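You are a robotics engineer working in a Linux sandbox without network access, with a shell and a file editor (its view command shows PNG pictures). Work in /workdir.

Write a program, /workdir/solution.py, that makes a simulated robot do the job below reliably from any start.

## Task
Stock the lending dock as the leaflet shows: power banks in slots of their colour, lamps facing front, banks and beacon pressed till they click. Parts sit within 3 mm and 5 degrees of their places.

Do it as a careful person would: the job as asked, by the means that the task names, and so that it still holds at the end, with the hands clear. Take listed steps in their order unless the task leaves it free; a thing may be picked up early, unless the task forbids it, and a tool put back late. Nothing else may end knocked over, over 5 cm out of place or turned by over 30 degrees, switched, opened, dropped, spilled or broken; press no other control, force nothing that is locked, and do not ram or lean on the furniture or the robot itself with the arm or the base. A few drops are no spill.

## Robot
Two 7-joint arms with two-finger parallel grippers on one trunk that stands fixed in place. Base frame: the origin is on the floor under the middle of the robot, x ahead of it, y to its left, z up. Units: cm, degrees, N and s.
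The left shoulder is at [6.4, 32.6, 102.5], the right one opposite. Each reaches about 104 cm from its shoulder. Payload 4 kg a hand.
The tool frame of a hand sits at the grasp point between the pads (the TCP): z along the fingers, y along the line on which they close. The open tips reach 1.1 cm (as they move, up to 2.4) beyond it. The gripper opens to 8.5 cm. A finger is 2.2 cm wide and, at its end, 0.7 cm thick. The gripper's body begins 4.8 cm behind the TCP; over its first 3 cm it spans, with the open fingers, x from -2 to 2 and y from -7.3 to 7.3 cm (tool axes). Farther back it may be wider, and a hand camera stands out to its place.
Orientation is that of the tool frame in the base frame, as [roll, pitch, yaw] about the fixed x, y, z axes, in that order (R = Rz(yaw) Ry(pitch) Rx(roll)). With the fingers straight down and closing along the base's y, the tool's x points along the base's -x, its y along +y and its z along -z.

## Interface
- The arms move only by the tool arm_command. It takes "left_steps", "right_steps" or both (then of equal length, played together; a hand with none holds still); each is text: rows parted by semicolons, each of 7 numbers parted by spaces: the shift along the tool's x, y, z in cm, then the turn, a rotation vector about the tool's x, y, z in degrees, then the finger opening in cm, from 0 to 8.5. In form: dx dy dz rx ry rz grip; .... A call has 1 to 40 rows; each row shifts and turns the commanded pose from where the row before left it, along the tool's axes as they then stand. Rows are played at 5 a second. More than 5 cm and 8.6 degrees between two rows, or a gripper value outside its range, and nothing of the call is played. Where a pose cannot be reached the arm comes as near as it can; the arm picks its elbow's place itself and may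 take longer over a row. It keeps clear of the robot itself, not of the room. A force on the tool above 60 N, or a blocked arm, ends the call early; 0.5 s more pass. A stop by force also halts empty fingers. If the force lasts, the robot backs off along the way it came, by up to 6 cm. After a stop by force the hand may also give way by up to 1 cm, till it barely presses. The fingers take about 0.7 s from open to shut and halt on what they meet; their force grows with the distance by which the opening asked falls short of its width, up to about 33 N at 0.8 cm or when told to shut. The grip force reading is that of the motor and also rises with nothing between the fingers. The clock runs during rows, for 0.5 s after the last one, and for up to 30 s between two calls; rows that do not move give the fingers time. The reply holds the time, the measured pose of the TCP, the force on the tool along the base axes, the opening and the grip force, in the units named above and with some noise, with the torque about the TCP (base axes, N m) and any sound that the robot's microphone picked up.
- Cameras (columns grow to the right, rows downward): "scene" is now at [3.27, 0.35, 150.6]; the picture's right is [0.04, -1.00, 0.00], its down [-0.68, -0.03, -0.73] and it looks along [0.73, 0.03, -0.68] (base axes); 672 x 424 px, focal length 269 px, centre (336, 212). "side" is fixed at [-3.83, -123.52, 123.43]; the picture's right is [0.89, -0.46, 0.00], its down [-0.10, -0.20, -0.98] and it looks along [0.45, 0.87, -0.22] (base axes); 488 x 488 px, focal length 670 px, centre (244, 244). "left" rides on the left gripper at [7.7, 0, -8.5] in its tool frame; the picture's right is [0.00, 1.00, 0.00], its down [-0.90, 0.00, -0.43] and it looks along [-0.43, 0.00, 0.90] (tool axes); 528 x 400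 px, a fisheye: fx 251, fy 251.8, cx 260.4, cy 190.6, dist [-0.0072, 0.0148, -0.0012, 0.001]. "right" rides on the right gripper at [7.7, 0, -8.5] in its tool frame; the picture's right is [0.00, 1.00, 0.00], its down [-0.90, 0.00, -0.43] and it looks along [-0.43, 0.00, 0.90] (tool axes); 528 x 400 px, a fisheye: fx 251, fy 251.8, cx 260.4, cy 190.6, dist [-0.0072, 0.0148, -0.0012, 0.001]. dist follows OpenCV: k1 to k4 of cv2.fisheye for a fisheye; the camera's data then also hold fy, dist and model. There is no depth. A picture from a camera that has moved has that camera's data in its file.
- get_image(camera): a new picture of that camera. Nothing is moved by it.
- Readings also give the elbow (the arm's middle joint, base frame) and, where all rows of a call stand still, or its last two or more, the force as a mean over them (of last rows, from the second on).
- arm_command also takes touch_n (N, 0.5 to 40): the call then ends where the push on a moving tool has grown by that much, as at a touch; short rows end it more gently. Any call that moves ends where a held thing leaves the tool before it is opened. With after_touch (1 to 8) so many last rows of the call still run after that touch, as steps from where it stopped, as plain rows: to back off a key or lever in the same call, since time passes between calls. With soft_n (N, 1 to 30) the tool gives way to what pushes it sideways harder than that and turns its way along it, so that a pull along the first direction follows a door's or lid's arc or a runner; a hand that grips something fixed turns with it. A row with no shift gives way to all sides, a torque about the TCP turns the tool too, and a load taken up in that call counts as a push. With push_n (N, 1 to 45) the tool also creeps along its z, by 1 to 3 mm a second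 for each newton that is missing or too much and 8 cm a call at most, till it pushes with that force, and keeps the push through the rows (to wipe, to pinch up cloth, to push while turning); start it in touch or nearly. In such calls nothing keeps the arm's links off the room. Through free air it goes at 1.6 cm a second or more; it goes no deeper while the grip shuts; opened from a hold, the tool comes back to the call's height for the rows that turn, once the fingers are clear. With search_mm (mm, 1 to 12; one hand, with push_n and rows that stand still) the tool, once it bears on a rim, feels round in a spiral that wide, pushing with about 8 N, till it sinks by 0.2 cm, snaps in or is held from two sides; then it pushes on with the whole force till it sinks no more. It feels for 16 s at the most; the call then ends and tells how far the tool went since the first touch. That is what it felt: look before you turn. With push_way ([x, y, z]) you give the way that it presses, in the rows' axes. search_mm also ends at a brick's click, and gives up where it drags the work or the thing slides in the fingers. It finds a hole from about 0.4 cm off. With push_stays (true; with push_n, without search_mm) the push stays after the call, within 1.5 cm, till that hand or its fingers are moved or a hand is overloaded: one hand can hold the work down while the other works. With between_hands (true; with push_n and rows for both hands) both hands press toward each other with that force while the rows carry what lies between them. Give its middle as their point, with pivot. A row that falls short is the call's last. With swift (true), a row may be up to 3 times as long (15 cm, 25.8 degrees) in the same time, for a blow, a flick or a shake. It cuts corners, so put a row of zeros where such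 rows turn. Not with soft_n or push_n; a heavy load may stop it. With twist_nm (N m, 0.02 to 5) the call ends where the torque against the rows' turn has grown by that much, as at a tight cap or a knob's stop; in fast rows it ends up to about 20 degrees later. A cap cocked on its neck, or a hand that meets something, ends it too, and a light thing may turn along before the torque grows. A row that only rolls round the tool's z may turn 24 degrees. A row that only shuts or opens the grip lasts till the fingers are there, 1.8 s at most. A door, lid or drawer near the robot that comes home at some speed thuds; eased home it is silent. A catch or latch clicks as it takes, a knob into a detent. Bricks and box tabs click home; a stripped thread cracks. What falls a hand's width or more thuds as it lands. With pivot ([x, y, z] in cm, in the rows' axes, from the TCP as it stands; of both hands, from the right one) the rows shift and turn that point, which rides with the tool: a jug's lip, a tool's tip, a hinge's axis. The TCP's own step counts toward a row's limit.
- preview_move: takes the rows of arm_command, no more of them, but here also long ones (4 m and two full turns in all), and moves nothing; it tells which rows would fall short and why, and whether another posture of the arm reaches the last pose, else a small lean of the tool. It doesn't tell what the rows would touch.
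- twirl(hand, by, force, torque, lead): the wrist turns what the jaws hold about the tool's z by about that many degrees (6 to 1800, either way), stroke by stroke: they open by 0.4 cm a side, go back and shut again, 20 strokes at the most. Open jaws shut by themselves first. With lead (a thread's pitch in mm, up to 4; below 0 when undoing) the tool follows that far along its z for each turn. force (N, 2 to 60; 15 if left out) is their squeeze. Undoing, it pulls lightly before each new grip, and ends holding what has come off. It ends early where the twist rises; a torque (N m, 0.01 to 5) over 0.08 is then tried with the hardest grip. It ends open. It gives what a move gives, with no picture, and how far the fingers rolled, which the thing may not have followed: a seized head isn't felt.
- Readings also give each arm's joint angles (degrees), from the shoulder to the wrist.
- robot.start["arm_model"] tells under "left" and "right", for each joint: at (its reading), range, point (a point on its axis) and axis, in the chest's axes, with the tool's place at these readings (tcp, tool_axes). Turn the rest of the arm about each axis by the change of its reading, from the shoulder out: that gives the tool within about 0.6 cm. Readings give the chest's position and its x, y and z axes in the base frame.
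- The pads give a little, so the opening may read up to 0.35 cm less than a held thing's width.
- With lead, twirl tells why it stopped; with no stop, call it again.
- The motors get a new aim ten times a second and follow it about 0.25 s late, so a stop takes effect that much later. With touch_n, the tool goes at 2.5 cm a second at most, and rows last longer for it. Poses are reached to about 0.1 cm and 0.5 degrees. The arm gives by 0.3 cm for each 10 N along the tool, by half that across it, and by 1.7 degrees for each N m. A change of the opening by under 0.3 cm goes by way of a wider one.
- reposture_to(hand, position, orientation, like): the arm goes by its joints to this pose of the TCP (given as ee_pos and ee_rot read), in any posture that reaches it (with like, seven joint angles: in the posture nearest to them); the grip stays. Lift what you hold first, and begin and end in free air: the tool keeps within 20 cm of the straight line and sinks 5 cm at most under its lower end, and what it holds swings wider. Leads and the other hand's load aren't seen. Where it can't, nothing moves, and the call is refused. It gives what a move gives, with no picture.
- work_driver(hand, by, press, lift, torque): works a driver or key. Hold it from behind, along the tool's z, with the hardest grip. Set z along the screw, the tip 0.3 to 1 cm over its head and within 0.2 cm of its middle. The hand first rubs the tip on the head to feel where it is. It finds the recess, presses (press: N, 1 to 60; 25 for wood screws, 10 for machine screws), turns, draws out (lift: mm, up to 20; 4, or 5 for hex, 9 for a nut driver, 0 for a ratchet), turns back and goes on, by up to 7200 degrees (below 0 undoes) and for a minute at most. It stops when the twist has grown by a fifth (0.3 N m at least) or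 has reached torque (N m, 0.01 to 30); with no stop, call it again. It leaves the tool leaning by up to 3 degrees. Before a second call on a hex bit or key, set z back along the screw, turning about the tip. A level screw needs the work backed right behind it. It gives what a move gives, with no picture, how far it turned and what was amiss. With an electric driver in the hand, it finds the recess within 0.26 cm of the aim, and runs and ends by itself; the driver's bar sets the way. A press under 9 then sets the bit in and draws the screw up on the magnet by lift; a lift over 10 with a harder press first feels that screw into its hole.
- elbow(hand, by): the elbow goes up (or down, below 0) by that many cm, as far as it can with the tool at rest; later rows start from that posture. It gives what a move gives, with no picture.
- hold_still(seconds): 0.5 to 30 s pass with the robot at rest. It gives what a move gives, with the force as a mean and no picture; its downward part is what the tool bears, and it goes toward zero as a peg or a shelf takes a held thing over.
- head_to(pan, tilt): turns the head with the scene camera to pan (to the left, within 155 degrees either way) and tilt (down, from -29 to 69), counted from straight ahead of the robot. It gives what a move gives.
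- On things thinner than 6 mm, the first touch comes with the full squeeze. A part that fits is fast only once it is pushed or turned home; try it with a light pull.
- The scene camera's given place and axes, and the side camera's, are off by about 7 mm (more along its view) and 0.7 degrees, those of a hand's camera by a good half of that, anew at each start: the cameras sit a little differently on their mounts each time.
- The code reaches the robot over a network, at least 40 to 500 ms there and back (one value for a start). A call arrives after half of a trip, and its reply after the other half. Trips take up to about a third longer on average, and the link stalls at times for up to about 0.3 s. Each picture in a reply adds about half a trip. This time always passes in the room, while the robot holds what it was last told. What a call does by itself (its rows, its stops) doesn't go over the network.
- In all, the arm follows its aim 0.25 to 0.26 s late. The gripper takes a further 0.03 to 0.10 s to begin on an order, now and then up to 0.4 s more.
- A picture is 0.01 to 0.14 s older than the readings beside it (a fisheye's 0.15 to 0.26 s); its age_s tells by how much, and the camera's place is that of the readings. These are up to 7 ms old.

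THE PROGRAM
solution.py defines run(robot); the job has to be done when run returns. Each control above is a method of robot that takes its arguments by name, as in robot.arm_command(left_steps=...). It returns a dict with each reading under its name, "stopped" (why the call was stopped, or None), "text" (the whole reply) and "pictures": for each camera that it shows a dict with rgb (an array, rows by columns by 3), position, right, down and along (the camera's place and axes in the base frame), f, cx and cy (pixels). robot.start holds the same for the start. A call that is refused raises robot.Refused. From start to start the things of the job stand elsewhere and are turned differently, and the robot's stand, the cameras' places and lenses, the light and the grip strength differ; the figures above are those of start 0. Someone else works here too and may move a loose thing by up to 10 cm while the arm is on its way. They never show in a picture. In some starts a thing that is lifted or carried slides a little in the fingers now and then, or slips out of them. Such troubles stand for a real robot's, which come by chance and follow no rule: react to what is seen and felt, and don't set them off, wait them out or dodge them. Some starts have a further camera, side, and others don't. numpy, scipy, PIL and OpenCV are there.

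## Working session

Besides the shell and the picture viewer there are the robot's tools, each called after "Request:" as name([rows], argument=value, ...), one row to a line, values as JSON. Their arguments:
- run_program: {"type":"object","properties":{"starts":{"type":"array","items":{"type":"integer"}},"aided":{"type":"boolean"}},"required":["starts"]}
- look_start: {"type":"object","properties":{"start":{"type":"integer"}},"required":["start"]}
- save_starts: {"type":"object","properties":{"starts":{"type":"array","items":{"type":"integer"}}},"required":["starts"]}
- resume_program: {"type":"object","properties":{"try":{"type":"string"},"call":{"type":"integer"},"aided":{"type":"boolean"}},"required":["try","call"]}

Start 0 reads:
clock: 0.0
left_ee_pos: [45.54, 29.7, 110.03]
left_ee_rot: [180.0, 0.1, -179.9]
left_wrist_force: [-0.4, -0.6, -0.5]
left_wrist_torque: [-0.01, -0.01, 0.02]
left_opening: 8.53
left_finger_force: 0.1
left_joint angles: [133.1, -44.5, 74.9, 85.1, 44.2, 103.9, 129.4]
left_elbow: [26.54, 53.46, 133.13]
right_ee_pos: [33.22, -54.83, 109.31]
right_ee_rot: [-180.0, 0.0, -180.0]
right_wrist_force: [-0.5, -0.1, 0.2]
right_wrist_torque: [-0.03, 0.0, -0.02]
right_opening: 8.51
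right_finger_force: 0.1
right_joint angles: [-27.2, 4.8, 13.0, 92.8, -1.1, 82.5, -139.7]
right_elbow: [8.76, -35.56, 144.69]
chest position: [-0.0, 0.0, 102.48]
chest axes: [[1.0, -0.0002, 0.0], [0.0002, 1.0, 0.0], [0.0, 0.0, 1.0]]
head pan, tilt: [2.3, 43.1]
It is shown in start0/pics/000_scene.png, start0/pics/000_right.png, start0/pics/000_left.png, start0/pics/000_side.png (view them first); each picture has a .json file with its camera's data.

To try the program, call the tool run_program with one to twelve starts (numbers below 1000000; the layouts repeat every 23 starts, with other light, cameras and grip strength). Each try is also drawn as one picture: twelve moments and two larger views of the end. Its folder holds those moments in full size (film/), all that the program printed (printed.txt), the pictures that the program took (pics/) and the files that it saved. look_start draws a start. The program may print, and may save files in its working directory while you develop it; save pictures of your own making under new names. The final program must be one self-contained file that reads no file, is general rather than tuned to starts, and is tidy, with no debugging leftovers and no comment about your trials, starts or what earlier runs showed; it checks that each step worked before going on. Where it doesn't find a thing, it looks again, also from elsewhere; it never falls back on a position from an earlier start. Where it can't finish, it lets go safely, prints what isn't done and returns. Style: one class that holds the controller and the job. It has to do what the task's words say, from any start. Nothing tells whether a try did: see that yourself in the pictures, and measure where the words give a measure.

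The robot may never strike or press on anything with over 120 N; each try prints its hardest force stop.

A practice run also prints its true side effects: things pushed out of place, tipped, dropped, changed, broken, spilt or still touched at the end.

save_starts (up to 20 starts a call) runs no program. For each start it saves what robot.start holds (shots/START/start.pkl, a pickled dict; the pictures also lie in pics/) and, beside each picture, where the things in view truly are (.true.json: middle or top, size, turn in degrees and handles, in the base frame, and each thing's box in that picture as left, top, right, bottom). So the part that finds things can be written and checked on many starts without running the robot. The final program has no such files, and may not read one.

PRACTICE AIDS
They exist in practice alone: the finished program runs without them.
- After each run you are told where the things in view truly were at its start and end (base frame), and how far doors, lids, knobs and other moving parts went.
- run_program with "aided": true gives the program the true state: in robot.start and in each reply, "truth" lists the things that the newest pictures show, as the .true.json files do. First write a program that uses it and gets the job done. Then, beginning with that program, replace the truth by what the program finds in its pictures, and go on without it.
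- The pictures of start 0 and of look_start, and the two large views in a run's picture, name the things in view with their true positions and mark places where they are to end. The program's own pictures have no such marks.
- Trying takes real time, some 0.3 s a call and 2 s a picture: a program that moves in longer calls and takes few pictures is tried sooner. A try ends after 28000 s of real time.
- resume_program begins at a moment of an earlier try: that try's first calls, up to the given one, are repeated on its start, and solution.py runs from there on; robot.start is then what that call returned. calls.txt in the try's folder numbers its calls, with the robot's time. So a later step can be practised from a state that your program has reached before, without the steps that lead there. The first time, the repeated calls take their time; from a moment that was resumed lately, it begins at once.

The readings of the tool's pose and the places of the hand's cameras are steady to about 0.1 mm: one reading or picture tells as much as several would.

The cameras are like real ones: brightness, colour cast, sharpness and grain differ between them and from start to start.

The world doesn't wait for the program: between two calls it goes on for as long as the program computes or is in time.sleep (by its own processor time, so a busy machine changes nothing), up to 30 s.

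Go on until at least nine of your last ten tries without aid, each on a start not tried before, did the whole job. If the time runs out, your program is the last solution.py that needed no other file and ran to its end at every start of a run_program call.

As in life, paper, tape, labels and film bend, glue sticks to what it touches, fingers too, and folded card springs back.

```bash
cd /workdir; ls -laR . | head -60; cat start0/pics/*.json; nproc; free -g; python3 -c "import cv2, scipy, numpy; print(cv2.__version__, scipy.__version__, numpy.__version__)"; pip list 2>/dev/null
```

```text
.:
total 16
drwxr-xr-x  4 agent agent 4096 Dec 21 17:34 .
drwxr-xr-x 22 root  root  4096 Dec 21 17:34 ..
drwxr-xr-x  2 agent agent 4096 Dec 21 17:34 pics
drwxr-xr-x  3 agent agent 4096 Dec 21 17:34 start0

./pics:
total 8
drwxr-xr-x 2 agent agent 4096 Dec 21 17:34 .
drwxr-xr-x 4 agent agent 4096 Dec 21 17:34 ..

./start0:
total 12
drwxr-xr-x 3 agent agent 4096 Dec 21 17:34 .
drwxr-xr-x 4 agent agent 4096 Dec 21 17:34 ..
drwxr-xr-x 2 agent agent 4096 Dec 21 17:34 pics

./start0/pics:
total 1172
drwxr-xr-x 2 agent agent   4096 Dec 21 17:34 .
drwxr-xr-x 3 agent agent   4096 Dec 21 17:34 ..
-rw-r--r-- 1 agent agent    270 Jan  1  1970 000_left.json
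-rw-r--r-- 1 agent agent 261921 Jan  1  1970 000_left.png
-rw-r--r-- 1 agent agent    269 Jan  1  1970 000_right.json
-rw-r--r-- 1 agent agent 256218 Jan  1  1970 000_right.png
-rw-r--r-- 1 agent agent    192 Jan  1  1970 000_scene.json
-rw-r--r-- 1 agent agent 337603 Jan  1  1970 000_scene.png
-rw-r--r-- 1 agent agent    197 Jan  1  1970 000_side.json
-rw-r--r-- 1 agent agent 314918 Jan  1  1970 000_side.png
{"position": [37.8, 29.74, 118.39], "right": [-0.0001, 1.0, -0.0005], "down": [0.9017, 0.0004, 0.4323], "along": [0.4323, -0.0005, -0.9017], "f": 251.0, "cx": 260.4, "cy": 190.6, "fy": 251.8, "dist": [-0.0072, 0.0148, -0.0012, 0.001], "model": "fisheye", "age_s": 0.216}{"position": [25.58, -54.82, 117.77], "right": [0.0005, 1.0, -0.0], "down": [0.9022, -0.0004, 0.4312], "along": [0.4312, -0.0003, -0.9022], "f": 251.0, "cx": 260.4, "cy": 190.6, "fy": 251.8, "dist": [-0.0072, 0.0148, -0.0012, 0.001], "model": "fisheye", "age_s": 0.202}{"position": [3.27, 0.35, 150.6], "right": [0.0396, -0.9992, 0.0], "down": [-0.6821, -0.027, -0.7307], "along": [0.7302, 0.0289, -0.6827], "f": 269.3, "cx": 336.0, "cy": 212.0, "age_s": 0.055}{"position": [-3.83, -123.52, 123.43], "right": [0.8876, -0.4607, 0.0], "down": [-0.1016, -0.1958, -0.9754], "along": [0.4494, 0.8657, -0.2206], "f": 670.4, "cx": 244.0, "cy": 244.0, "age_s": 0.09}2
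               total        used        free      shared  buff/cache   available
Mem:               3           0           3           0           0           3
Swap:              0           0           0
4.12.0 1.16.1 2.3.5
```

View /workdir/start0/pics/000_scene.png

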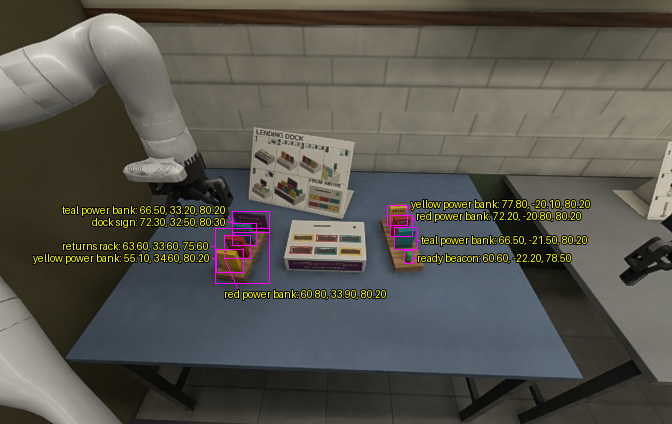

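View /workdir/start0/pics/000_right.png

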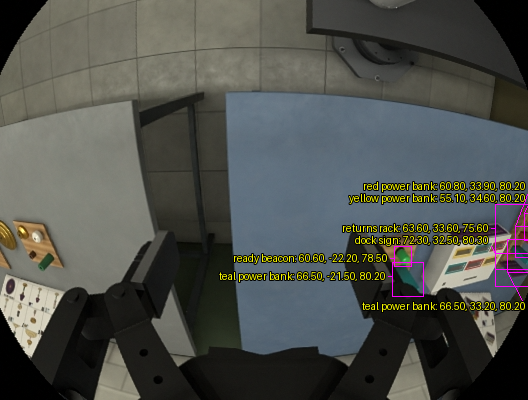

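View /workdir/start0/pics/000_left.png

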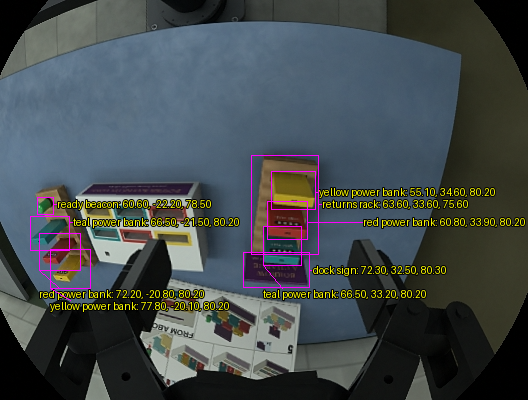

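View /workdir/start0/pics/000_side.png

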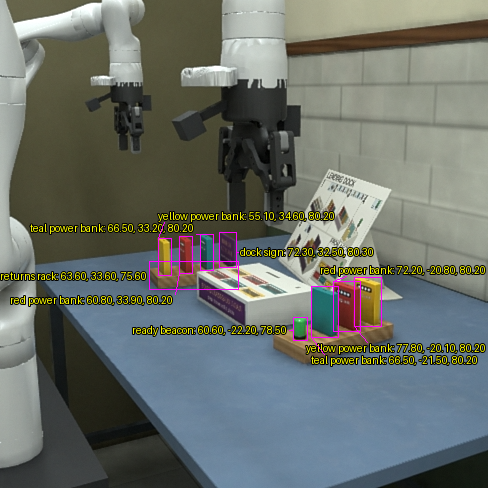

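Request:
save_starts(starts=[0,1,2,3,4,5,6,7,8,9,10,11])

```text
shots/0: start.pkl, pics/000_scene.true.json, pics/000_right.true.json, pics/000_left.true.json, pics/000_side.true.json
shots/1: start.pkl, pics/000_scene.true.json, pics/000_right.true.json, pics/000_left.true.json, pics/000_side.true.json
shots/2: start.pkl, pics/000_scene.true.json, pics/000_right.true.json, pics/000_left.true.json, pics/000_side.true.json
shots/3: start.pkl, pics/000_scene.true.json, pics/000_right.true.json, pics/000_left.true.json, pics/000_side.true.json
shots/4: start.pkl, pics/000_scene.true.json, pics/000_right.true.json, pics/000_left.true.json, pics/000_side.true.json
shots/5: start.pkl, pics/000_scene.true.json, pics/000_right.true.json, pics/000_left.true.json, pics/000_side.true.json
shots/6: start.pkl, pics/000_scene.true.json, pics/000_right.true.json, pics/000_left.true.json, pics/000_side.true.json
shots/7: start.pkl, pics/000_scene.true.json, pics/000_right.true.json, pics/000_left.true.json, pics/000_side.true.json
shots/8: start.pkl, pics/000_scene.true.json, pics/000_right.true.json, pics/000_left.true.json, pics/000_side.true.json
shots/9: start.pkl, pics/000_scene.true.json, pics/000_right.true.json, pics/000_left.true.json, pics/000_side.true.json
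shots/10: start.pkl, pics/000_scene.true.json, pics/000_right.true.json, pics/000_left.true.json, pics/000_side.true.json
shots/11: start.pkl, pics/000_scene.true.json, pics/000_right.true.json, pics/000_left.true.json, pics/000_side.true.json
```

```bash
cd /workdir; ls -R shots/0; cat shots/0/pics/000_scene.true.json; echo; cat shots/0/pics/000_left.true.json; python3 -c "
import pickle
d=pickle.load(open('shots/0/start.pkl','rb'))
for k,v in d.items():
    if k=='pictures':
        for c,p in v.items():
            print(c,{a:(b if a!='rgb' else b.shape) for a,b in p.items()})
    else: print(k,repr(v))
"
```

```text
shots/0:
pics
start.pkl

shots/0/pics:
000_left.json
000_left.png
000_left.true.json
000_right.json
000_right.png
000_right.true.json
000_scene.json
000_scene.png
000_scene.true.json
000_side.json
000_side.png
000_side.true.json
{"time_s": 0.0, "things": [{"name": "dock sign", "centre": [72.3, 32.5, 80.3], "size": [12.0, 0.6, 10.0], "yaw": -97.0, "tilt": 0, "foot_top_z": [75.3, 85.3], "box": [232, 211, 269, 232]}, {"name": "red power bank", "centre": [72.2, -20.8, 80.2], "size": [6.0, 1.7, 10.8], "yaw": -83.0, "tilt": 0, "foot_top_z": [74.8, 85.6], "box": [390, 215, 412, 236]}, {"name": "teal power bank", "centre": [66.5, 33.2, 80.2], "size": [6.0, 1.7, 10.8], "yaw": -97.0, "tilt": 0, "foot_top_z": [74.8, 85.6], "box": [232, 223, 256, 245]}, {"name": "yellow power bank", "centre": [55.1, 34.6, 80.2], "size": [6.0, 1.7, 10.8], "yaw": 83.0, "tilt": 0, "foot_top_z": [74.8, 85.6], "box": [216, 249, 243, 272]}, {"name": "yellow power bank", "centre": [77.8, -20.1, 80.2], "size": [6.0, 1.7, 10.8], "yaw": -83.0, "tilt": 0, "foot_top_z": [74.8, 85.6], "box": [387, 205, 407, 225]}, {"name": "red power bank", "centre": [60.8, 33.9, 80.2], "size": [6.0, 1.7, 10.8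], "yaw": -97.0, "tilt": 0, "foot_top_z": [74.8, 85.6], "box": [224, 235, 250, 258]}, {"name": "teal power bank", "centre": [66.5, -21.5, 80.2], "size": [6.0, 1.7, 10.8], "yaw": 97.0, "tilt": 0, "foot_top_z": [74.8, 85.6], "box": [394, 227, 417, 249]}, {"name": "ready beacon", "centre": [60.6, -22.2, 78.5], "size": [2.6, 2.6, 5.4], "yaw": -83.0, "tilt": 0, "foot_top_z": [75.8, 81.2], "box": [404, 250, 413, 263]}, {"name": "returns rack", "centre": [63.6, 33.6, 75.6], "size": [9.6, 23.0, 3.2], "yaw": -97.0, "tilt": 0, "foot_top_z": [74.0, 77.2], "box": [215, 228, 269, 283]}]}
{"time_s": 0.0, "things": [{"name": "dock sign", "centre": [72.3, 32.5, 80.3], "size": [12.0, 0.6, 10.0], "yaw": -97.0, "tilt": 0, "foot_top_z": [75.3, 85.3], "box": [243, 252, 309, 287]}, {"name": "red power bank", "centre": [72.2, -20.8, 80.2], "size": [6.0, 1.7, 10.8], "yaw": -83.0, "tilt": 0, "foot_top_z": [74.8, 85.6], "box": [39, 233, 80, 270]}, {"name": "teal power bank", "centre": [66.5, 33.2, 80.2], "size": [6.0, 1.7, 10.8], "yaw": -97.0, "tilt": 0, "foot_top_z": [74.8, 85.6], "box": [263, 226, 301, 265]}, {"name": "yellow power bank", "centre": [55.1, 34.6, 80.2], "size": [6.0, 1.7, 10.8], "yaw": 83.0, "tilt": 0, "foot_top_z": [74.8, 85.6], "box": [271, 171, 315, 209]}, {"name": "yellow power bank", "centre": [77.8, -20.1, 80.2], "size": [6.0, 1.7, 10.8], "yaw": -83.0, "tilt": 0, "foot_top_z": [74.8, 85.6], "box": [50, 249, 90, 288]}, {"name": "red power bank", "centre": [60.8, 33.9, 80.2], "size": [6.0, 1.7, 10.8], "yaw": -97.0, "tilt": 0, "foot_top_z": [74.8, 85.6], "box": [267, 201, 307, 239]}, {"name": "teal power bank", "centre": [66.5, -21.5, 80.2], "size": [6.0, 1.7, 10.8], "yaw": 97.0, "tilt": 0, "foot_top_z": [74.8, 85.6], "box": [30, 216, 69, 250]}, {"name": "ready beacon", "centre":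 [60.6, -22.2, 78.5], "size": [2.6, 2.6, 5.4], "yaw": -83.0, "tilt": 0, "foot_top_z": [75.8, 81.2], "box": [37, 197, 53, 214]}, {"name": "returns rack", "centre": [63.6, 33.6, 75.6], "size": [9.6, 23.0, 3.2], "yaw": -97.0, "tilt": 0, "foot_top_z": [74.0, 77.2], "box": [251, 155, 318, 254]}]}stopped None
text 'clock: 0.0\nleft_ee_pos: [45.54, 29.7, 110.03]\nleft_ee_rot: [180.0, 0.1, -179.9]\nleft_wrist_force: [-0.4, -0.6, -0.5]\nleft_wrist_torque: [-0.01, -0.01, 0.02]\nleft_opening: 8.53\nleft_finger_force: 0.1\nleft_joint angles: [133.1, -44.5, 74.9, 85.1, 44.2, 103.9, 129.4]\nleft_elbow: [26.54, 53.46, 133.13]\nright_ee_pos: [33.22, -54.83, 109.31]\nright_ee_rot: [-180.0, 0.0, -180.0]\nright_wrist_force: [-0.5, -0.1, 0.2]\nright_wrist_torque: [-0.03, 0.0, -0.02]\nright_opening: 8.51\nright_finger_force: 0.1\nright_joint angles: [-27.2, 4.8, 13.0, 92.8, -1.1, 82.5, -139.7]\nright_elbow: [8.76, -35.56, 144.69]\nchest position: [-0.0, 0.0, 102.48]\nchest axes: [[1.0, -0.0002, 0.0], [0.0002, 1.0, 0.0], [0.0, 0.0, 1.0]]\nhead pan, tilt: [2.3, 43.1]'
clock 0.0
left_ee_pos [45.54, 29.7, 110.03]
left_ee_rot [180.0, 0.1, -179.9]
left_wrist_force [-0.4, -0.6, -0.5]
left_wrist_torque [-0.01, -0.01, 0.02]
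left_opening 8.53
left_finger_force 0.1
left_joint angles [133.1, -44.5, 74.9, 85.1, 44.2, 103.9, 129.4]
left_elbow [26.54, 53.46, 133.13]
right_ee_pos [33.22, -54.83, 109.31]
right_ee_rot [-180.0, 0.0, -180.0]
right_wrist_force [-0.5, -0.1, 0.2]
right_wrist_torque [-0.03, 0.0, -0.02]
right_opening 8.51
right_finger_force 0.1
right_joint angles [-27.2, 4.8, 13.0, 92.8, -1.1, 82.5, -139.7]
right_elbow [8.76, -35.56, 144.69]
chest position [-0.0, 0.0, 102.48]
chest axes [[1.0, -0.0002, 0.0], [0.0002, 1.0, 0.0], [0.0, 0.0, 1.0]]
head pan, tilt [2.3, 43.1]
scene {'position': array([  3.27,   0.35, 150.6 ]), 'right': array([ 0.0396, -0.9992,  0.    ]), 'down': array([-0.6821, -0.027 , -0.7307]), 'along': array([ 0.7302,  0.0289, -0.6827]), 'f': 269.3, 'cx': 336.0, 'cy': 212.0, 'age_s': 0.055, 'rgb': (424, 672, 3)}
right {'position': array([ 25.58, -54.82, 117.77]), 'right': array([ 5.e-04,  1.e+00, -0.e+00]), 'down': array([ 9.022e-01, -4.000e-04,  4.312e-01]), 'along': array([ 4.312e-01, -3.000e-04, -9.022e-01]), 'f': 251.0, 'cx': 260.4, 'cy': 190.6, 'fy': 251.8, 'dist': array([-0.0072,  0.0148, -0.0012,  0.001 ]), 'model': 'fisheye', 'age_s': 0.202, 'rgb': (400, 528, 3)}
left {'position': array([ 37.8 ,  29.74, 118.39]), 'right': array([-1.e-04,  1.e+00, -5.e-04]), 'down': array([9.017e-01, 4.000e-04, 4.323e-01]), 'along': array([ 4.323e-01, -5.000e-04, -9.017e-01]), 'f': 251.0, 'cx': 260.4, 'cy': 190.6, 'fy': 251.8, 'dist': array([-0.0072,  0.0148, -0.0012,  0.001 ]), 'model': 'fisheye', 'age_s': 0.216, 'rgb': (400, 528, 3)}
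side {'position': array([  -3.83, -123.52,  123.43]), 'right': array([ 0.8876, -0.4607,  0.    ]), 'down': array([-0.1016, -0.1958, -0.9754]), 'along': array([ 0.4494,  0.8657, -0.2206]), 'f': 670.4, 'cx': 244.0, 'cy': 244.0, 'age_s': 0.09, 'rgb': (488, 488, 3)}
arm_model {'left': {'at': [133.11, -44.47, 74.92, 85.14, 44.22, 103.94, 129.39], 'range': [[-175.0, 175.0], [-126.0, 126.0], [-175.0, 175.0], [2.0, 145.0], [-175.0, 175.0], [-117.0, 117.0], [-175.0, 175.0]], 'point': [[6.0, 33.0, -12.84], [6.39, 32.63, 0.0], [16.93, 42.96, 15.01], [26.58, 53.51, 30.46], [39.01, 37.68, 35.94], [45.52, 29.74, 38.5], [45.53, 29.72, 21.75]], 'axis': [[0.0, 0.0, -1.0], [0.7301, -0.6834, 0.0], [0.4787, 0.5114, 0.7137], [0.6608, 0.3253, -0.6764], [0.6165, -0.7492, 0.242], [0.7721, 0.6355, 0.0005], [0.0011, -0.0005, -1.0]], 'slides': [False, False, False, False, False, False, False], 'tcp': [45.54, 29.71, 7.55], 'tool_axes': [[-1.0, -0.0011, -0.0011], [-0.0011, 1.0, -0.0005], [0.0011, -0.0005, -1.0]]}, 'right': {'at': [-27.23, 4.85, 12.98, 92.79, -1.09, 82.48, -139.69], 'range': [[-175.0, 175.0], [-126.0, 126.0], [-175.0, 175.0], [2.0, 145.0], [-175.0, 175.0], [-117.0, 117.0], [-175.0, 175.0]], 'point': [[6.0, -33.0, -12.84], [5.75, -33.48, 0.0], [7.04, -34.86, 20.96], [9.03, -35.18, 41.91], [25.2, -48.07, 39.18], [33.22, -54.85, 37.79], [33.24, -54.84, 21.05]], 'axis': [[0.0, 0.0, 1.0], [0.4576, 0.8892, 0.0], [-0.0751, 0.0387, -0.9964], [0.6449, 0.764, -0.019], [-0.756, 0.6414, 0.1307], [0.6469, 0.7626, 0.0], [-0.0001, 0.0001, 1.0]], 'slides': [False, False, False, False, False, False, False], 'tcp': [33.24, -54.84, 6.84], 'tool_axes': [[-1.0, -0.0001, -0.0001], [-0.0001, 1.0, -0.0001], [0.0001, -0.0001, -1.0]]}}
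```

Request:
save_starts(starts=[12,13,14,15,16,17,18,19,20,21,22])

```text
shots/12: start.pkl, pics/000_scene.true.json, pics/000_right.true.json, pics/000_left.true.json, pics/000_side.true.json
shots/13: start.pkl, pics/000_scene.true.json, pics/000_right.true.json, pics/000_left.true.json, pics/000_side.true.json
shots/14: start.pkl, pics/000_scene.true.json, pics/000_right.true.json, pics/000_left.true.json, pics/000_side.true.json
shots/15: start.pkl, pics/000_scene.true.json, pics/000_right.true.json, pics/000_left.true.json, pics/000_side.true.json
shots/16: start.pkl, pics/000_scene.true.json, pics/000_right.true.json, pics/000_left.true.json, pics/000_side.true.json
shots/17: start.pkl, pics/000_scene.true.json, pics/000_right.true.json, pics/000_left.true.json, pics/000_side.true.json
shots/18: start.pkl, pics/000_scene.true.json, pics/000_right.true.json, pics/000_left.true.json, pics/000_side.true.json
shots/19: start.pkl, pics/000_scene.true.json, pics/000_right.true.json, pics/000_left.true.json, pics/000_side.true.json
shots/20: start.pkl, pics/000_scene.true.json, pics/000_right.true.json, pics/000_left.true.json, pics/000_side.true.json
shots/21: start.pkl, pics/000_scene.true.json, pics/000_right.true.json, pics/000_left.true.json, pics/000_side.true.json
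shots/22: start.pkl, pics/000_scene.true.json, pics/000_right.true.json, pics/000_left.true.json, pics/000_side.true.json
```

```bash
cd /workdir; mkdir -p w; python3 -c "
import pickle, json, numpy as np, cv2
ims=[]
for s in range(23):
    d=pickle.load(open(f'shots/{s}/start.pkl','rb'))
    print('START',s,d['left_ee_pos'],d['left_ee_rot'],d['right_ee_pos'],d['right_ee_rot'],d['head pan, tilt'],d['chest position'],d['pictures']['scene']['position'],d['pictures']['scene']['f'],d['pictures']['scene']['rgb'].shape,d['pictures']['left']['f'],d['pictures']['left']['rgb'].shape,list(d['pictures']))
    t=json.load(open(f'shots/{s}/pics/000_scene.true.json'))
    for th in sorted(t['things'],key=lambda t:(t['centre'][1]>0,t['centre'][0])):
        print('    ',th['name'],th['centre'],th['size'],th['yaw'])
    ims.append(cv2.resize(d['pictures']['scene']['rgb'],(672,424)))
ims.append(ims[0]*0)
for k in range(4):
    a=ims[k*6:k*6+6]
    cv2.imwrite(f'w/sc{k}.png',np.vstack([np.hstack(a[i*2:i*2+2]) for i in range(3)])[:,:,::-1])
" > w/starts.txt; head -70 w/starts.txt; grep START w/starts.txt
```

```text
START 0 [45.54, 29.7, 110.03] [180.0, 0.1, -179.9] [33.22, -54.83, 109.31] [-180.0, 0.0, -180.0] [2.3, 43.1] [-0.0, 0.0, 102.48] [  3.27   0.35 150.6 ] 269.3 (424, 672, 3) 251.0 (400, 528, 3) ['scene', 'right', 'left', 'side']
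     ready beacon [60.6, -22.2, 78.5] [2.6, 2.6, 5.4] -83.0
     teal power bank [66.5, -21.5, 80.2] [6.0, 1.7, 10.8] 97.0
     red power bank [72.2, -20.8, 80.2] [6.0, 1.7, 10.8] -83.0
     yellow power bank [77.8, -20.1, 80.2] [6.0, 1.7, 10.8] -83.0
     yellow power bank [55.1, 34.6, 80.2] [6.0, 1.7, 10.8] 83.0
     red power bank [60.8, 33.9, 80.2] [6.0, 1.7, 10.8] -97.0
     returns rack [63.6, 33.6, 75.6] [9.6, 23.0, 3.2] -97.0
     teal power bank [66.5, 33.2, 80.2] [6.0, 1.7, 10.8] -97.0
     dock sign [72.3, 32.5, 80.3] [12.0, 0.6, 10.0] -97.0
START 1 [44.62, 11.13, 110.02] [180.0, 0.0, -180.0] [51.83, -25.78, 102.72] [-180.0, 0.0, -180.0] [-6.4, 52.3] [-0.0, 0.02, 102.49] [  2.33  -0.89 149.24] 291.4 (424, 672, 3) 251.0 (400, 528, 3) ['scene', 'right', 'left', 'side']
     ready beacon [46.1, -35.2, 78.5] [2.6, 2.6, 5.4] -96.0
     teal power bank [52.0, -35.8, 80.2] [6.0, 1.7, 10.8] 84.0
     returns rack [54.8, -36.1, 75.6] [9.6, 23.0, 3.2] -96.0
     red power bank [57.7, -36.4, 80.2] [6.0, 1.7, 10.8] -96.0
     lending dock [60.5, -10.0, 77.5] [26.0, 17.0, 7.0] -90.0
     yellow power bank [63.3, -37.0, 80.2] [6.0, 1.7, 10.8] -96.0
     yellow power bank [48.1, 21.4, 80.2] [6.0, 1.7, 10.8] 72.0
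     red power bank [53.5, 19.7, 80.2] [6.0, 1.7, 10.8] -108.0
     returns rack [56.2, 18.8, 75.6] [9.6, 23.0, 3.2] -108.0
     teal power bank [59.0, 17.9, 80.2] [6.0, 1.7, 10.8] -108.0
     dock sign [64.6, 16.1, 80.3] [12.0, 0.6, 10.0] -108.0
START 2 [37.1, 68.68, 102.54] [180.0, 0.0, 180.0] [50.04, -21.22, 101.92] [180.0, 0.0, -180.0] [10.2, 44.9] [0.01, -0.01, 102.47] [  2.98   1.53 150.32] 267.5 (424, 672, 3) 251.0 (400, 528, 3) ['scene', 'right', 'left', 'side']
     ready beacon [53.5, -21.0, 78.5] [2.6, 2.6, 5.4] -86.0
     teal power bank [59.5, -20.6, 80.2] [6.0, 1.7, 10.8] 94.0
     returns rack [62.3, -20.4, 75.6] [9.6, 23.0, 3.2] -86.0
     red power bank [65.2, -20.3, 80.2] [6.0, 1.7, 10.8] -86.0
     yellow power bank [70.8, -19.9, 80.2] [6.0, 1.7, 10.8] -86.0
     yellow power bank [61.3, 28.6, 80.2] [6.0, 1.7, 10.8] 114.0
     red power bank [66.5, 30.9, 80.2] [6.0, 1.7, 10.8] -66.0
     lending dock [70.5, 5.0, 77.5] [26.0, 17.0, 7.0] -90.0
     teal power bank [71.7, 33.2, 80.2] [6.0, 1.7, 10.8] -66.0
     dock sign [77.1, 35.6, 80.3] [12.0, 0.6, 10.0] -66.0
START 3 [47.63, 26.15, 102.8] [180.0, 0.0, -180.0] [43.61, -14.57, 108.04] [180.0, 0.0, -180.0] [3.9, 51.3] [-0.01, 0.0, 102.48] [  2.48   0.54 149.38] 262.1 (424, 672, 3) 251.0 (400, 528, 3) ['scene', 'right', 'left', 'side']
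     ready beacon [48.3, -20.6, 78.5] [2.6, 2.6, 5.4] -106.0
     teal power bank [54.0, -22.3, 80.2] [6.0, 1.7, 10.8] 74.0
     returns rack [56.7, -23.1, 75.6] [9.6, 23.0, 3.2] -106.0
     red power bank [59.5, -23.9, 80.2] [6.0, 1.7, 10.8] -106.0
     lending dock [60.5, 0.0, 77.5] [26.0, 17.0, 7.0] -90.0
     yellow power bank [64.8, -25.5, 80.2] [6.0, 1.7, 10.8] -106.0
     yellow power bank [54.1, 28.6, 80.2] [6.0, 1.7, 10.8] 82.0
     red power bank [59.7, 27.8, 80.2] [6.0, 1.7, 10.8] -98.0
     returns rack [62.5, 27.5, 75.6] [9.6, 23.0, 3.2] -98.0
     teal power bank [65.3, 27.1, 80.2] [6.0, 1.7, 10.8] -98.0
     dock sign [71.2, 26.3, 80.3] [12.0, 0.6, 10.0] -98.0
START 4 [52.89, 34.94, 102.03] [-180.0, 0.0, -180.0] [45.39, -7.14, 108.39] [180.0, 0.0, 180.0] [17.7, 40.9] [0.02, 0.01, 102.46] [  3.02   2.76 150.94] 266.5 (424, 672, 3) 251.0 (400, 528, 3) ['scene', 'right', 'left', 'side']
     ready beacon [51.0, -15.3, 78.5] [2.6, 2.6, 5.4] -89.0
     teal power bank [57.0, -15.3, 80.2] [6.0, 1.7, 10.8] 91.0
     returns rack [59.8, -15.2, 75.6] [9.6, 23.0, 3.2] -89.0
     red power bank [62.7, -15.2, 80.2] [6.0, 1.7, 10.8] -89.0
     yellow power bank [68.3, -15.1, 80.2] [6.0, 1.7, 10.8] -89.0
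     yellow power bank [49.4, 42.7, 80.2] [6.0, 1.7, 10.8] 68.0
     red power bank [54.7, 40.6, 80.2] [6.0, 1.7, 10.8] -112.0
     lending dock [55.5, 10.0, 77.5] [26.0, 17.0, 7.0] -90.0
     returns rack [57.3, 39.5, 75.6] [9.6, 23.0, 3.2] -112.0
     teal power bank [59.9, 38.4, 80.2] [6.0, 1.7, 10.8] -112.0
     dock sign [65.4, 36.2, 80.3] [12.0, 0.6, 10.0] -112.0
START 5 [51.36, 17.79, 103.51] [180.0, 0.0, -180.0] [45.82, -29.26, 102.83] [180.0, 0.1, 179.9] [-0.1, 51.4] [0.01, 0.01, 102.47] [ 2.4700e+00 -2.0000e-02  1.4937e+02] 301.8 (424, 672, 3) 251.0 (400, 528, 3) ['scene', 'right', 'left', 'side']
     ready beacon [49.2, -31.3, 78.5] [2.6, 2.6, 5.4] -98.0
     teal power bank [55.1, -32.1, 80.2] [6.0, 1.7, 10.8] 82.0
     returns rack [57.9, -32.5, 75.6] [9.6, 23.0, 3.2] -98.0
     lending dock [60.5, -10.0, 77.5] [26.0, 17.0, 7.0] -90.0
     red power bank [60.8, -33.0, 80.2] [6.0, 1.7, 10.8] -98.0
     yellow power bank [66.3, -33.8, 80.2] [6.0, 1.7, 10.8] -98.0
     yellow power bank [47.2, 15.8, 80.2] [6.0, 1.7, 10.8] 113.0
     red power bank [52.5, 18.0, 80.2] [6.0, 1.7, 10.8] -67.0
     returns rack [55.1, 19.1, 75.6] [9.6, 23.0, 3.2] -67.0
     teal power bank [57.7, 20.2, 80.2] [6.0, 1.7, 10.8] -67.0
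     dock sign [63.2, 22.5, 80.3] [12.0, 0.6, 10.0] -67.0
START 6 [51.72, 16.69, 103.44] [-180.0, 0.0, -180.0] [45.43, -29.87, 107.76] [180.0, 0.1, 180.0] [-9.5, 42.1] [0.01, 0.0, 102.47] [  3.24  -1.48 150.75] 321.4 (424, 672, 3) 251.0 (400, 528, 3) ['scene', 'right', 'left', 'side']
START 0 [45.54, 29.7, 110.03] [180.0, 0.1, -179.9] [33.22, -54.83, 109.31] [-180.0, 0.0, -180.0] [2.3, 43.1] [-0.0, 0.0, 102.48] [  3.27   0.35 150.6 ] 269.3 (424, 672, 3) 251.0 (400, 528, 3) ['scene', 'right', 'left', 'side']
START 1 [44.62, 11.13, 110.02] [180.0, 0.0, -180.0] [51.83, -25.78, 102.72] [-180.0, 0.0, -180.0] [-6.4, 52.3] [-0.0, 0.02, 102.49] [  2.33  -0.89 149.24] 291.4 (424, 672, 3) 251.0 (400, 528, 3) ['scene', 'right', 'left', 'side']
START 2 [37.1, 68.68, 102.54] [180.0, 0.0, 180.0] [50.04, -21.22, 101.92] [180.0, 0.0, -180.0] [10.2, 44.9] [0.01, -0.01, 102.47] [  2.98   1.53 150.32] 267.5 (424, 672, 3) 251.0 (400, 528, 3) ['scene', 'right', 'left', 'side']
START 3 [47.63, 26.15, 102.8] [180.0, 0.0, -180.0] [43.61, -14.57, 108.04] [180.0, 0.0, -180.0] [3.9, 51.3] [-0.01, 0.0, 102.48] [  2.48   0.54 149.38] 262.1 (424, 672, 3) 251.0 (400, 528, 3) ['scene', 'right', 'left', 'side']
START 4 [52.89, 34.94, 102.03] [-180.0, 0.0, -180.0] [45.39, -7.14, 108.39] [180.0, 0.0, 180.0] [17.7, 40.9] [0.02, 0.01, 102.46] [  3.02   2.76 150.94] 266.5 (424, 672, 3) 251.0 (400, 528, 3) ['scene', 'right', 'left', 'side']
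START 5 [51.36, 17.79, 103.51] [180.0, 0.0, -180.0] [45.82, -29.26, 102.83] [180.0, 0.1, 179.9] [-0.1, 51.4] [0.01, 0.01, 102.47] [ 2.4700e+00 -2.0000e-02  1.4937e+02] 301.8 (424, 672, 3) 251.0 (400, 528, 3) ['scene', 'right', 'left', 'side']
START 6 [51.72, 16.69, 103.44] [-180.0, 0.0, -180.0] [45.43, -29.87, 107.76] [180.0, 0.1, 180.0] [-9.5, 42.1] [0.01, 0.0, 102.47] [  3.24  -1.48 150.75] 321.4 (424, 672, 3) 251.0 (400, 528, 3) ['scene', 'right', 'left', 'side']
START 7 [48.99, 23.52, 106.4] [-180.0, 0.0, 180.0] [49.52, -22.37, 102.95] [180.0, 0.0, -180.0] [4.7, 51.2] [-0.01, 0.01, 102.47] [  2.48   0.67 149.39] 343.3 (424, 672, 3) 251.0 (400, 528, 3) ['scene', 'right', 'left', 'side']
START 8 [46.92, 27.42, 104.06] [-180.0, 0.0, 180.0] [49.62, -22.1, 103.31] [180.0, 0.0, 180.0] [-14.6, 44.4] [-0.0, -0.01, 102.48] [  2.87  -2.22 150.39] 256.6 (424, 672, 3) 251.0 (400, 528, 3) ['scene', 'right', 'left', 'side']
START 9 [43.7, 14.32, 106.76] [180.0, 0.0, -180.0] [48.4, -24.69, 103.33] [-180.0, 0.0, -180.0] [-1.7, 50.6] [-0.0, -0.01, 102.45] [  2.56  -0.24 149.48] 271.0 (424, 672, 3) 251.0 (400, 528, 3) ['scene', 'right', 'left', 'side']
START 10 [43.64, 14.5, 108.17] [180.0, 0.0, 180.0] [49.16, -23.15, 103.2] [-180.0, 0.0, -180.0] [4.0, 52.5] [0.0, 0.01, 102.49] [  2.34   0.56 149.22] 288.2 (424, 672, 3) 251.0 (400, 528, 3) ['scene', 'right', 'left', 'side']
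START 11 [45.15, 8.75, 102.87] [180.0, 0.0, -180.0] [48.31, -24.93, 103.31] [-180.0, 0.0, 179.9] [-12.8, 52.1] [0.0, -0.01, 102.49] [  2.2   -1.77 149.26] 301.0 (424, 672, 3) 251.0 (400, 528, 3) ['scene', 'right', 'left', 'side']
START 12 [48.72, 24.07, 103.76] [180.0, 0.0, -180.0] [42.14, -18.44, 108.38] [179.9, 0.1, -180.0] [0.9, 52.5] [0.01, -0.01, 102.48] [2.3600e+00 1.2000e-01 1.4921e+02] 340.9 (424, 672, 3) 251.0 (400, 528, 3) ['scene', 'right', 'left', 'side']
START 13 [49.85, 21.64, 103.39] [180.0, 0.0, 180.0] [48.69, -24.16, 104.85] [180.0, 0.0, -180.0] [-2.9, 54.3] [0.0, 0.01, 102.47] [  2.15  -0.4  148.97] 286.0 (424, 672, 3) 251.0 (400, 528, 3) ['scene', 'right', 'left', 'side']
START 14 [43.39, 15.23, 108.26] [180.0, 0.0, 180.0] [45.3, -30.03, 104.67] [180.0, 0.0, 179.9] [-2.0, 47.6] [0.0, -0.0, 102.49] [  2.86  -0.29 149.91] 254.9 (424, 672, 3) 251.0 (400, 528, 3) ['scene', 'right', 'left', 'side']
START 15 [45.08, 9.08, 105.79] [180.0, 0.0, -180.0] [48.86, -36.13, 100.57] [180.0, 0.1, -180.0] [-3.4, 51.2] [-0.0, 0.02, 102.48] [  2.48  -0.48 149.39] 310.7 (424, 672, 3) 251.0 (400, 528, 3) ['scene', 'right', 'left', 'side']
START 16 [50.21, 20.69, 101.99] [180.0, 0.0, -180.0] [49.47, -22.47, 103.81] [-180.0, 0.0, 180.0] [3.4, 51.5] [0.0, 0.0, 102.48] [  2.45   0.47 149.35] 252.5 (424, 672, 3) 251.0 (400, 528, 3) ['scene', 'right', 'left', 'side']
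START 17 [44.4, 31.32, 111.08] [180.0, 0.1, 180.0] [44.14, -12.9, 107.75] [-180.0, 0.0, -180.0] [15.1, 50.5] [0.02, 0.01, 102.47] [  2.29   2.13 149.49] 278.9 (424, 672, 3) 251.0 (400, 528, 3) ['scene', 'right', 'left', 'side']
START 18 [45.6, 29.55, 104.79] [-179.9, 0.1, 180.0] [45.16, -8.67, 107.3] [180.0, 0.0, 180.0] [8.8, 47.7] [-0.0, 0.02, 102.49] [  2.76   1.29 149.9 ] 311.5 (424, 672, 3) 251.0 (400, 528, 3) ['scene', 'right', 'left', 'side']
START 19 [45.42, 29.85, 107.17] [-180.0, 0.1, -180.0] [51.03, -18.68, 101.88] [180.0, 0.0, -180.0] [19.4, 42.8] [0.0, -0.01, 102.48] [  2.8    2.95 150.63] 276.0 (424, 672, 3) 251.0 (400, 528, 3) ['scene', 'right', 'left', 'side']
START 20 [44.16, 61.2, 105.52] [180.0, 0.0, -180.0] [46.02, -28.96, 107.64] [-180.0, 0.1, -180.0] [-6.9, 43.9] [-0.02, 0.01, 102.47] [  3.15  -1.06 150.48] 322.7 (424, 672, 3) 251.0 (400, 528, 3) ['scene', 'right', 'left', 'side']
START 21 [44.89, 10.09, 106.67] [-180.0, 0.0, 180.0] [27.76, -59.88, 110.21] [-180.0, 0.0, 180.0] [-6.3, 48.0] [-0.0, 0.01, 102.47] [  2.77  -0.92 149.86] 340.3 (424, 672, 3) 251.0 (400, 528, 3) ['scene', 'right', 'left', 'side']
START 22 [49.37, 22.74, 105.44] [180.0, 0.0, -180.0] [50.48, -20.16, 100.9] [180.0, 0.0, 180.0] [3.4, 50.8] [-0.01, -0.01, 102.47] [  2.52   0.49 149.45] 291.1 (424, 672, 3) 251.0 (400, 528, 3) ['scene', 'right', 'left', 'side']
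```

View /workdir/w/sc0.png

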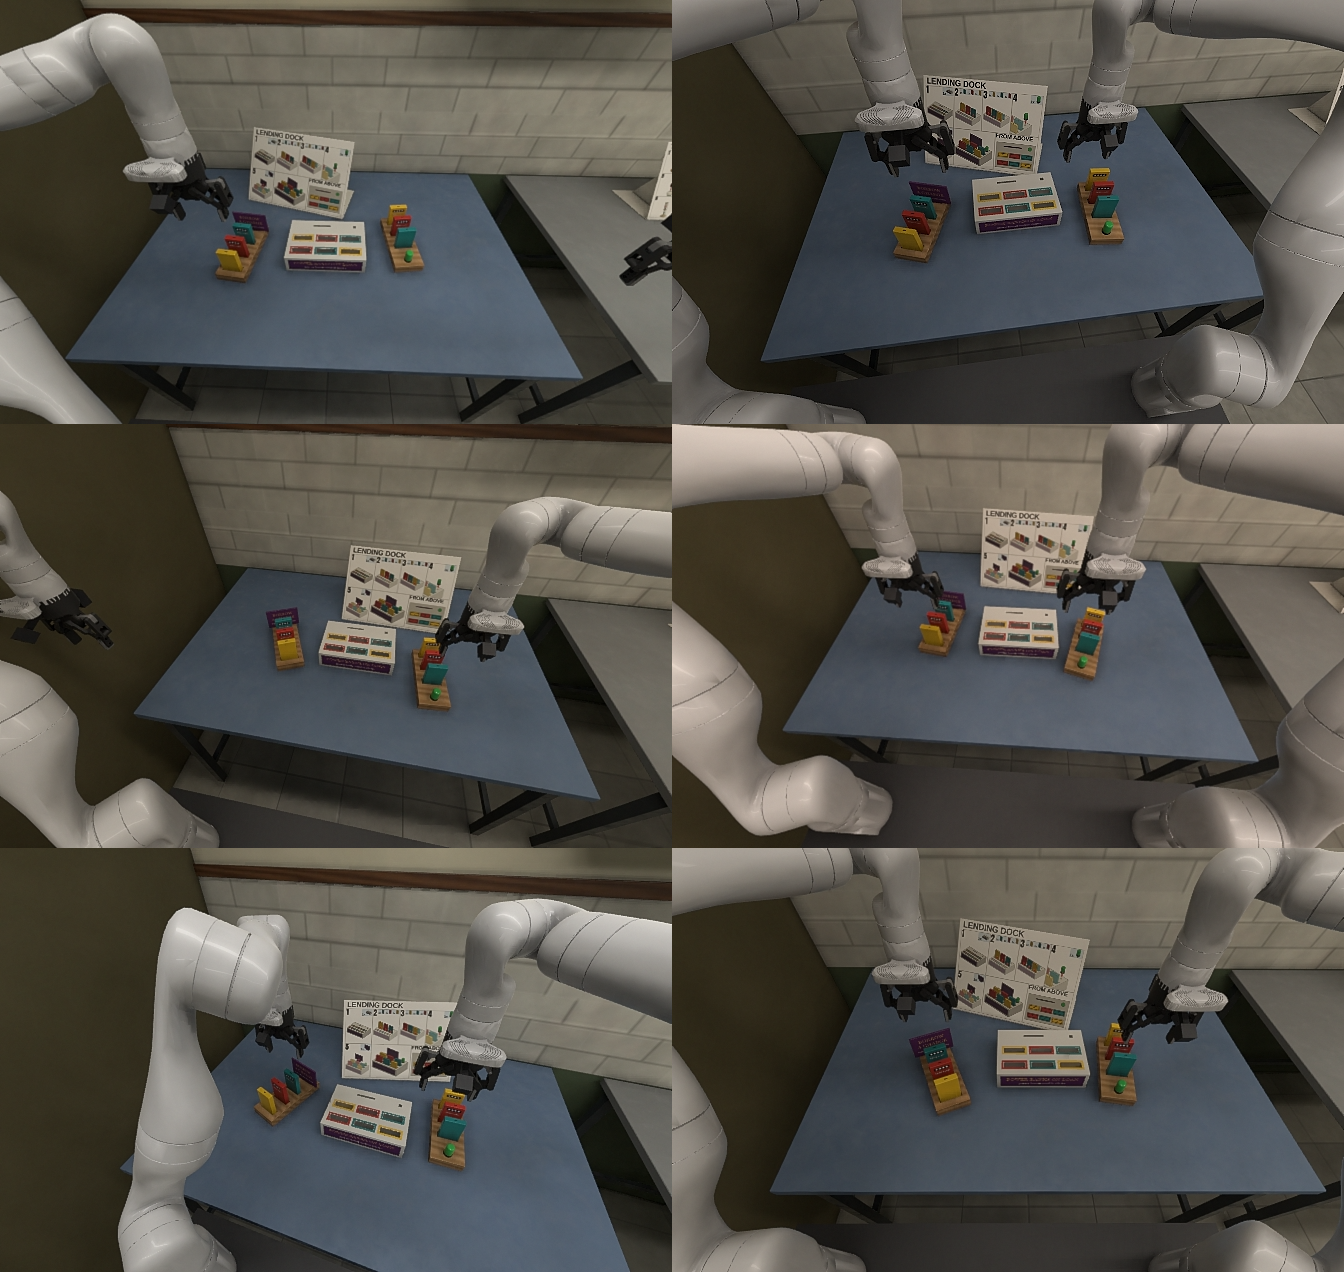

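```bash
cd /workdir; python3 -c "
import pickle, json, glob, numpy as np, cv2
for s in range(23):
    T={}
    for f in glob.glob(f'shots/{s}/pics/*.true.json'):
        for th in json.load(open(f))['things']:
            T[(th['name'],tuple(th['centre']))]=th
    th=list(T.values())
    dock=[t for t in th if t['name']=='lending dock']
    racks=[t for t in th if 'rack' in t['name']]
    other=set(t['name'] for t in th if not any(k in t['name'] for k in ['rack','dock','bank','beacon']))
    dy=dock[0]['centre'][1] if dock else 0
    def nm(t):
        r=min(racks,key=lambda r:abs(r['centre'][1]-t['centre'][1]))
        return t['name'].split()[0][0].upper()+('+' if t['yaw']<0 else '-')
    L=[nm(t) for t in sorted(th,key=lambda t:t['centre'][0]) if t['centre'][1]>dy and any(k in t['name'] for k in ['bank','sign','beacon'])]
    R=[nm(t) for t in sorted(th,key=lambda t:t['centre'][0]) if t['centre'][1]<dy and any(k in t['name'] for k in ['bank','sign','beacon'])]
    print(s,[(d['centre'],d['yaw']) for d in dock],[(d['centre'][:2],d['yaw']) for d in sorted(racks,key=lambda r:r['centre'][1])],''.join(L),''.join(R),other)
"
python3 -c "
import pickle,cv2
d=pickle.load(open('shots/0/start.pkl','rb'))
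im=d['pictures']['side']['rgb']
cv2.imwrite('w/a.png',cv2.resize(im[160:380,130:420],None,fx=4,fy=4,interpolation=cv2.INTER_CUBIC)[:,:,::-1])
"
```

```text
0 [] [([63.6, 33.6], -97.0)] Y-R+T+D+ R+T-R+Y+ set()
1 [([60.5, -10.0, 77.5], -90.0)] [([54.8, -36.1], -96.0), ([56.2, 18.8], -108.0)] Y-R+T+D+ R+T-R+Y+ set()
2 [([70.5, 5.0, 77.5], -90.0)] [([62.3, -20.4], -86.0)] Y-R+T+D+ R+T-R+Y+ set()
3 [([60.5, 0.0, 77.5], -90.0)] [([56.7, -23.1], -106.0), ([62.5, 27.5], -98.0)] Y-R+T+D+ R+T-R+Y+ set()
4 [([55.5, 10.0, 77.5], -90.0)] [([59.8, -15.2], -89.0), ([57.3, 39.5], -112.0)] Y-R+T+D+ R+T-R+Y+ set()
5 [([60.5, -10.0, 77.5], -90.0)] [([57.9, -32.5], -98.0), ([55.1, 19.1], -67.0)] Y-R+T+D+ R+T-R+Y+ set()
6 [([70.5, -10.0, 77.5], -90.0)] [([60.9, -35.2], -68.0), ([60.0, 17.2], -64.0)] Y-R+T+D+ R+T-R+Y+ set()
7 [([60.5, 0.0, 77.5], -90.0)] [([57.1, -24.3], -105.0), ([61.6, 29.4], -71.0)] Y-R+T+D+ R+T-R+Y+ set()
8 [([55.5, 0.0, 77.5], -90.0)] [([54.0, -25.9], -74.0), ([54.8, 27.3], -57.0)] Y-R+T+D+ R+T-R+Y+ set()
9 [([60.5, -10.0, 77.5], -90.0)] [([60.3, -33.3], -103.0), ([63.8, 13.5], -107.0)] Y-R+T+D+ R+T-R+Y+ set()
10 [([55.5, 0.0, 77.5], -90.0)] [([61.7, -26.9], -69.0), ([50.9, 26.5], -99.0)] Y-R+T+D+ R+T-R+Y+ {'leaflet'}
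11 [([55.5, -10.0, 77.5], -90.0)] [([57.7, -33.2], -92.0), ([56.5, 14.5], -90.0)] Y-R+T+D+ R+T-R+Y+ set()
12 [([60.5, 0.0, 77.5], -90.0)] [([59.2, -29.5], -55.0), ([52.9, 23.6], -98.0)] Y-R+T+D+ R+T-R+Y+ set()
13 [([55.5, 0.0, 77.5], -90.0)] [([51.8, -23.6], -78.0), ([51.9, 28.5], -91.0)] Y-R+T+D+ R+T-R+Y+ set()
14 [([65.5, -5.0, 77.5], -90.0)] [([71.6, -32.6], -121.0), ([65.9, 22.8], -121.0)] Y-R+T+D+ R+T-R+Y+ set()
15 [([60.5, -10.0, 77.5], -90.0)] [([60.1, -31.7], -97.0), ([58.6, 15.4], -105.0)] Y-R+T+D+ R+T-R+Y+ set()
16 [([60.5, -5.0, 77.5], -90.0)] [([64.3, -29.9], -61.0), ([64.8, 22.6], -93.0)] Y-R+T+D+ R+T-R+Y+ set()
17 [([60.5, 10.0, 77.5], -90.0)] [([68.4, -16.4], -96.0), ([51.2, 33.9], -88.0)] Y-R+T+D+ R+T-R+Y+ set()
18 [([70.5, 10.0, 77.5], -90.0)] [([63.4, -10.4], -94.0), ([66.4, 33.1], -76.0)] Y-R+T+D+ R+T-R+Y+ set()
19 [([60.5, 5.0, 77.5], -90.0)] [([60.7, -19.2], -81.0), ([68.5, 33.3], -106.0)] Y-R+T+D+ R+T-R+Y+ set()
20 [([55.5, -10.0, 77.5], -90.0)] [([59.3, -30.7], -93.0)] Y-R+T+D+ R+T-R+Y+ set()
21 [([70.5, -10.0, 77.5], -90.0)] [([63.7, 16.1], -63.0)] Y-R+T+D+ R+T-R+Y+ set()
22 [([55.5, 5.0, 77.5], -90.0)] [([54.3, -23.7], -127.0), ([62.9, 31.7], -63.0)] Y-R+T+D+ R+T-R+Y+ set()
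```

View /workdir/w/a.png

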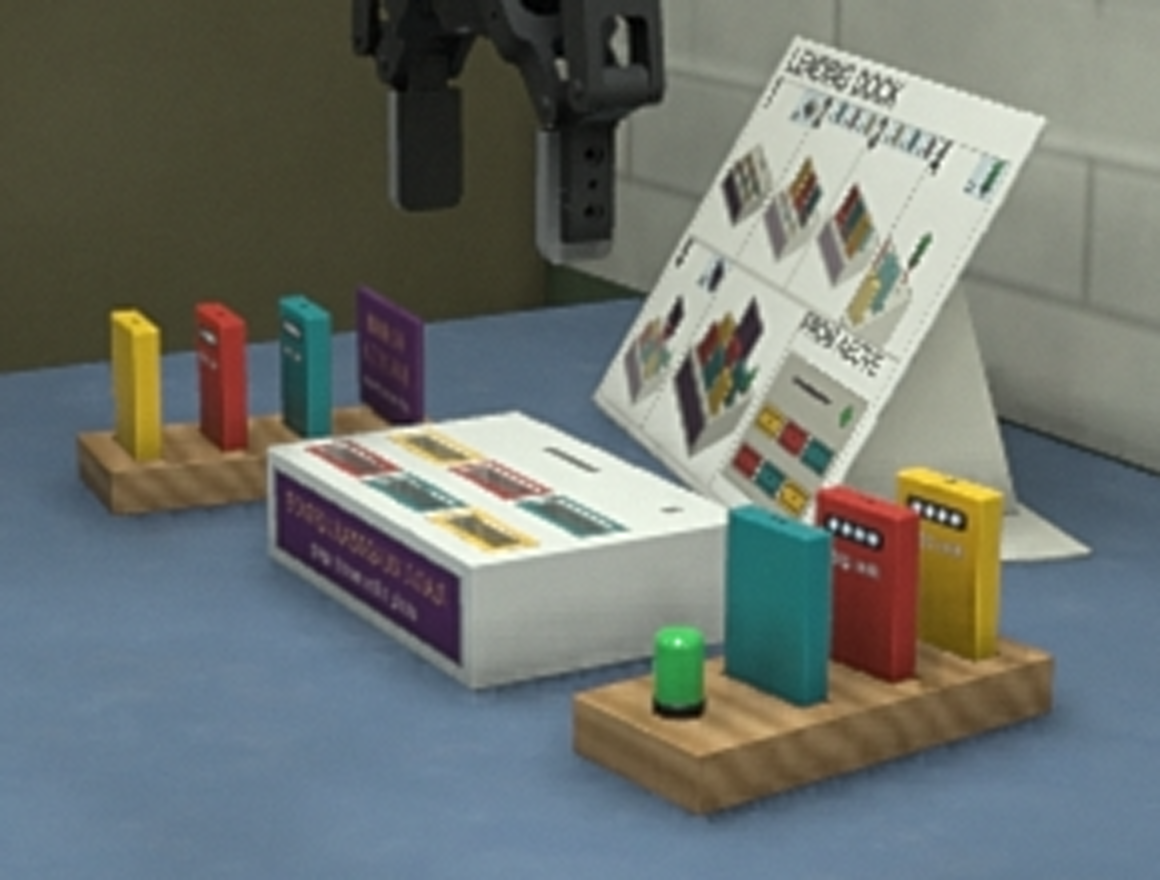

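Request:
look_start(start=7)

```text
clock: 0.0
left_ee_pos: [48.99, 23.52, 106.4]
left_ee_rot: [-180.0, 0.0, 180.0]
left_wrist_force: [-0.4, -0.2, 0.3]
left_wrist_torque: [0.02, 0.03, 0.0]
left_opening: 8.49
left_finger_force: 0.1
left_joint angles: [-27.4, 32.4, -69.1, 79.9, 30.1, 87.6, 140.4]
left_elbow: [25.41, 44.19, 138.31]
right_ee_pos: [49.52, -22.37, 102.95]
right_ee_rot: [180.0, 0.0, -180.0]
right_wrist_force: [0.4, -0.1, 0.5]
right_wrist_torque: [0.0, 0.01, -0.02]
right_opening: 8.52
right_finger_force: 0.0
right_joint angles: [-22.7, 31.5, -60.4, 83.5, 27.4, 80.8, 141.6]
right_elbow: [25.37, -41.97, 138.95]
chest position: [-0.01, 0.01, 102.47]
chest axes: [[1.0, -0.0002, 0.0], [0.0002, 1.0, 0.0], [0.0, 0.0, 1.0]]
head pan, tilt: [4.7, 51.2]
pictures: runs/003_start7/pics/000_scene.png, runs/003_start7/pics/000_right.png, runs/003_start7/pics/000_left.png, runs/003_start7/pics/000_side.png
```

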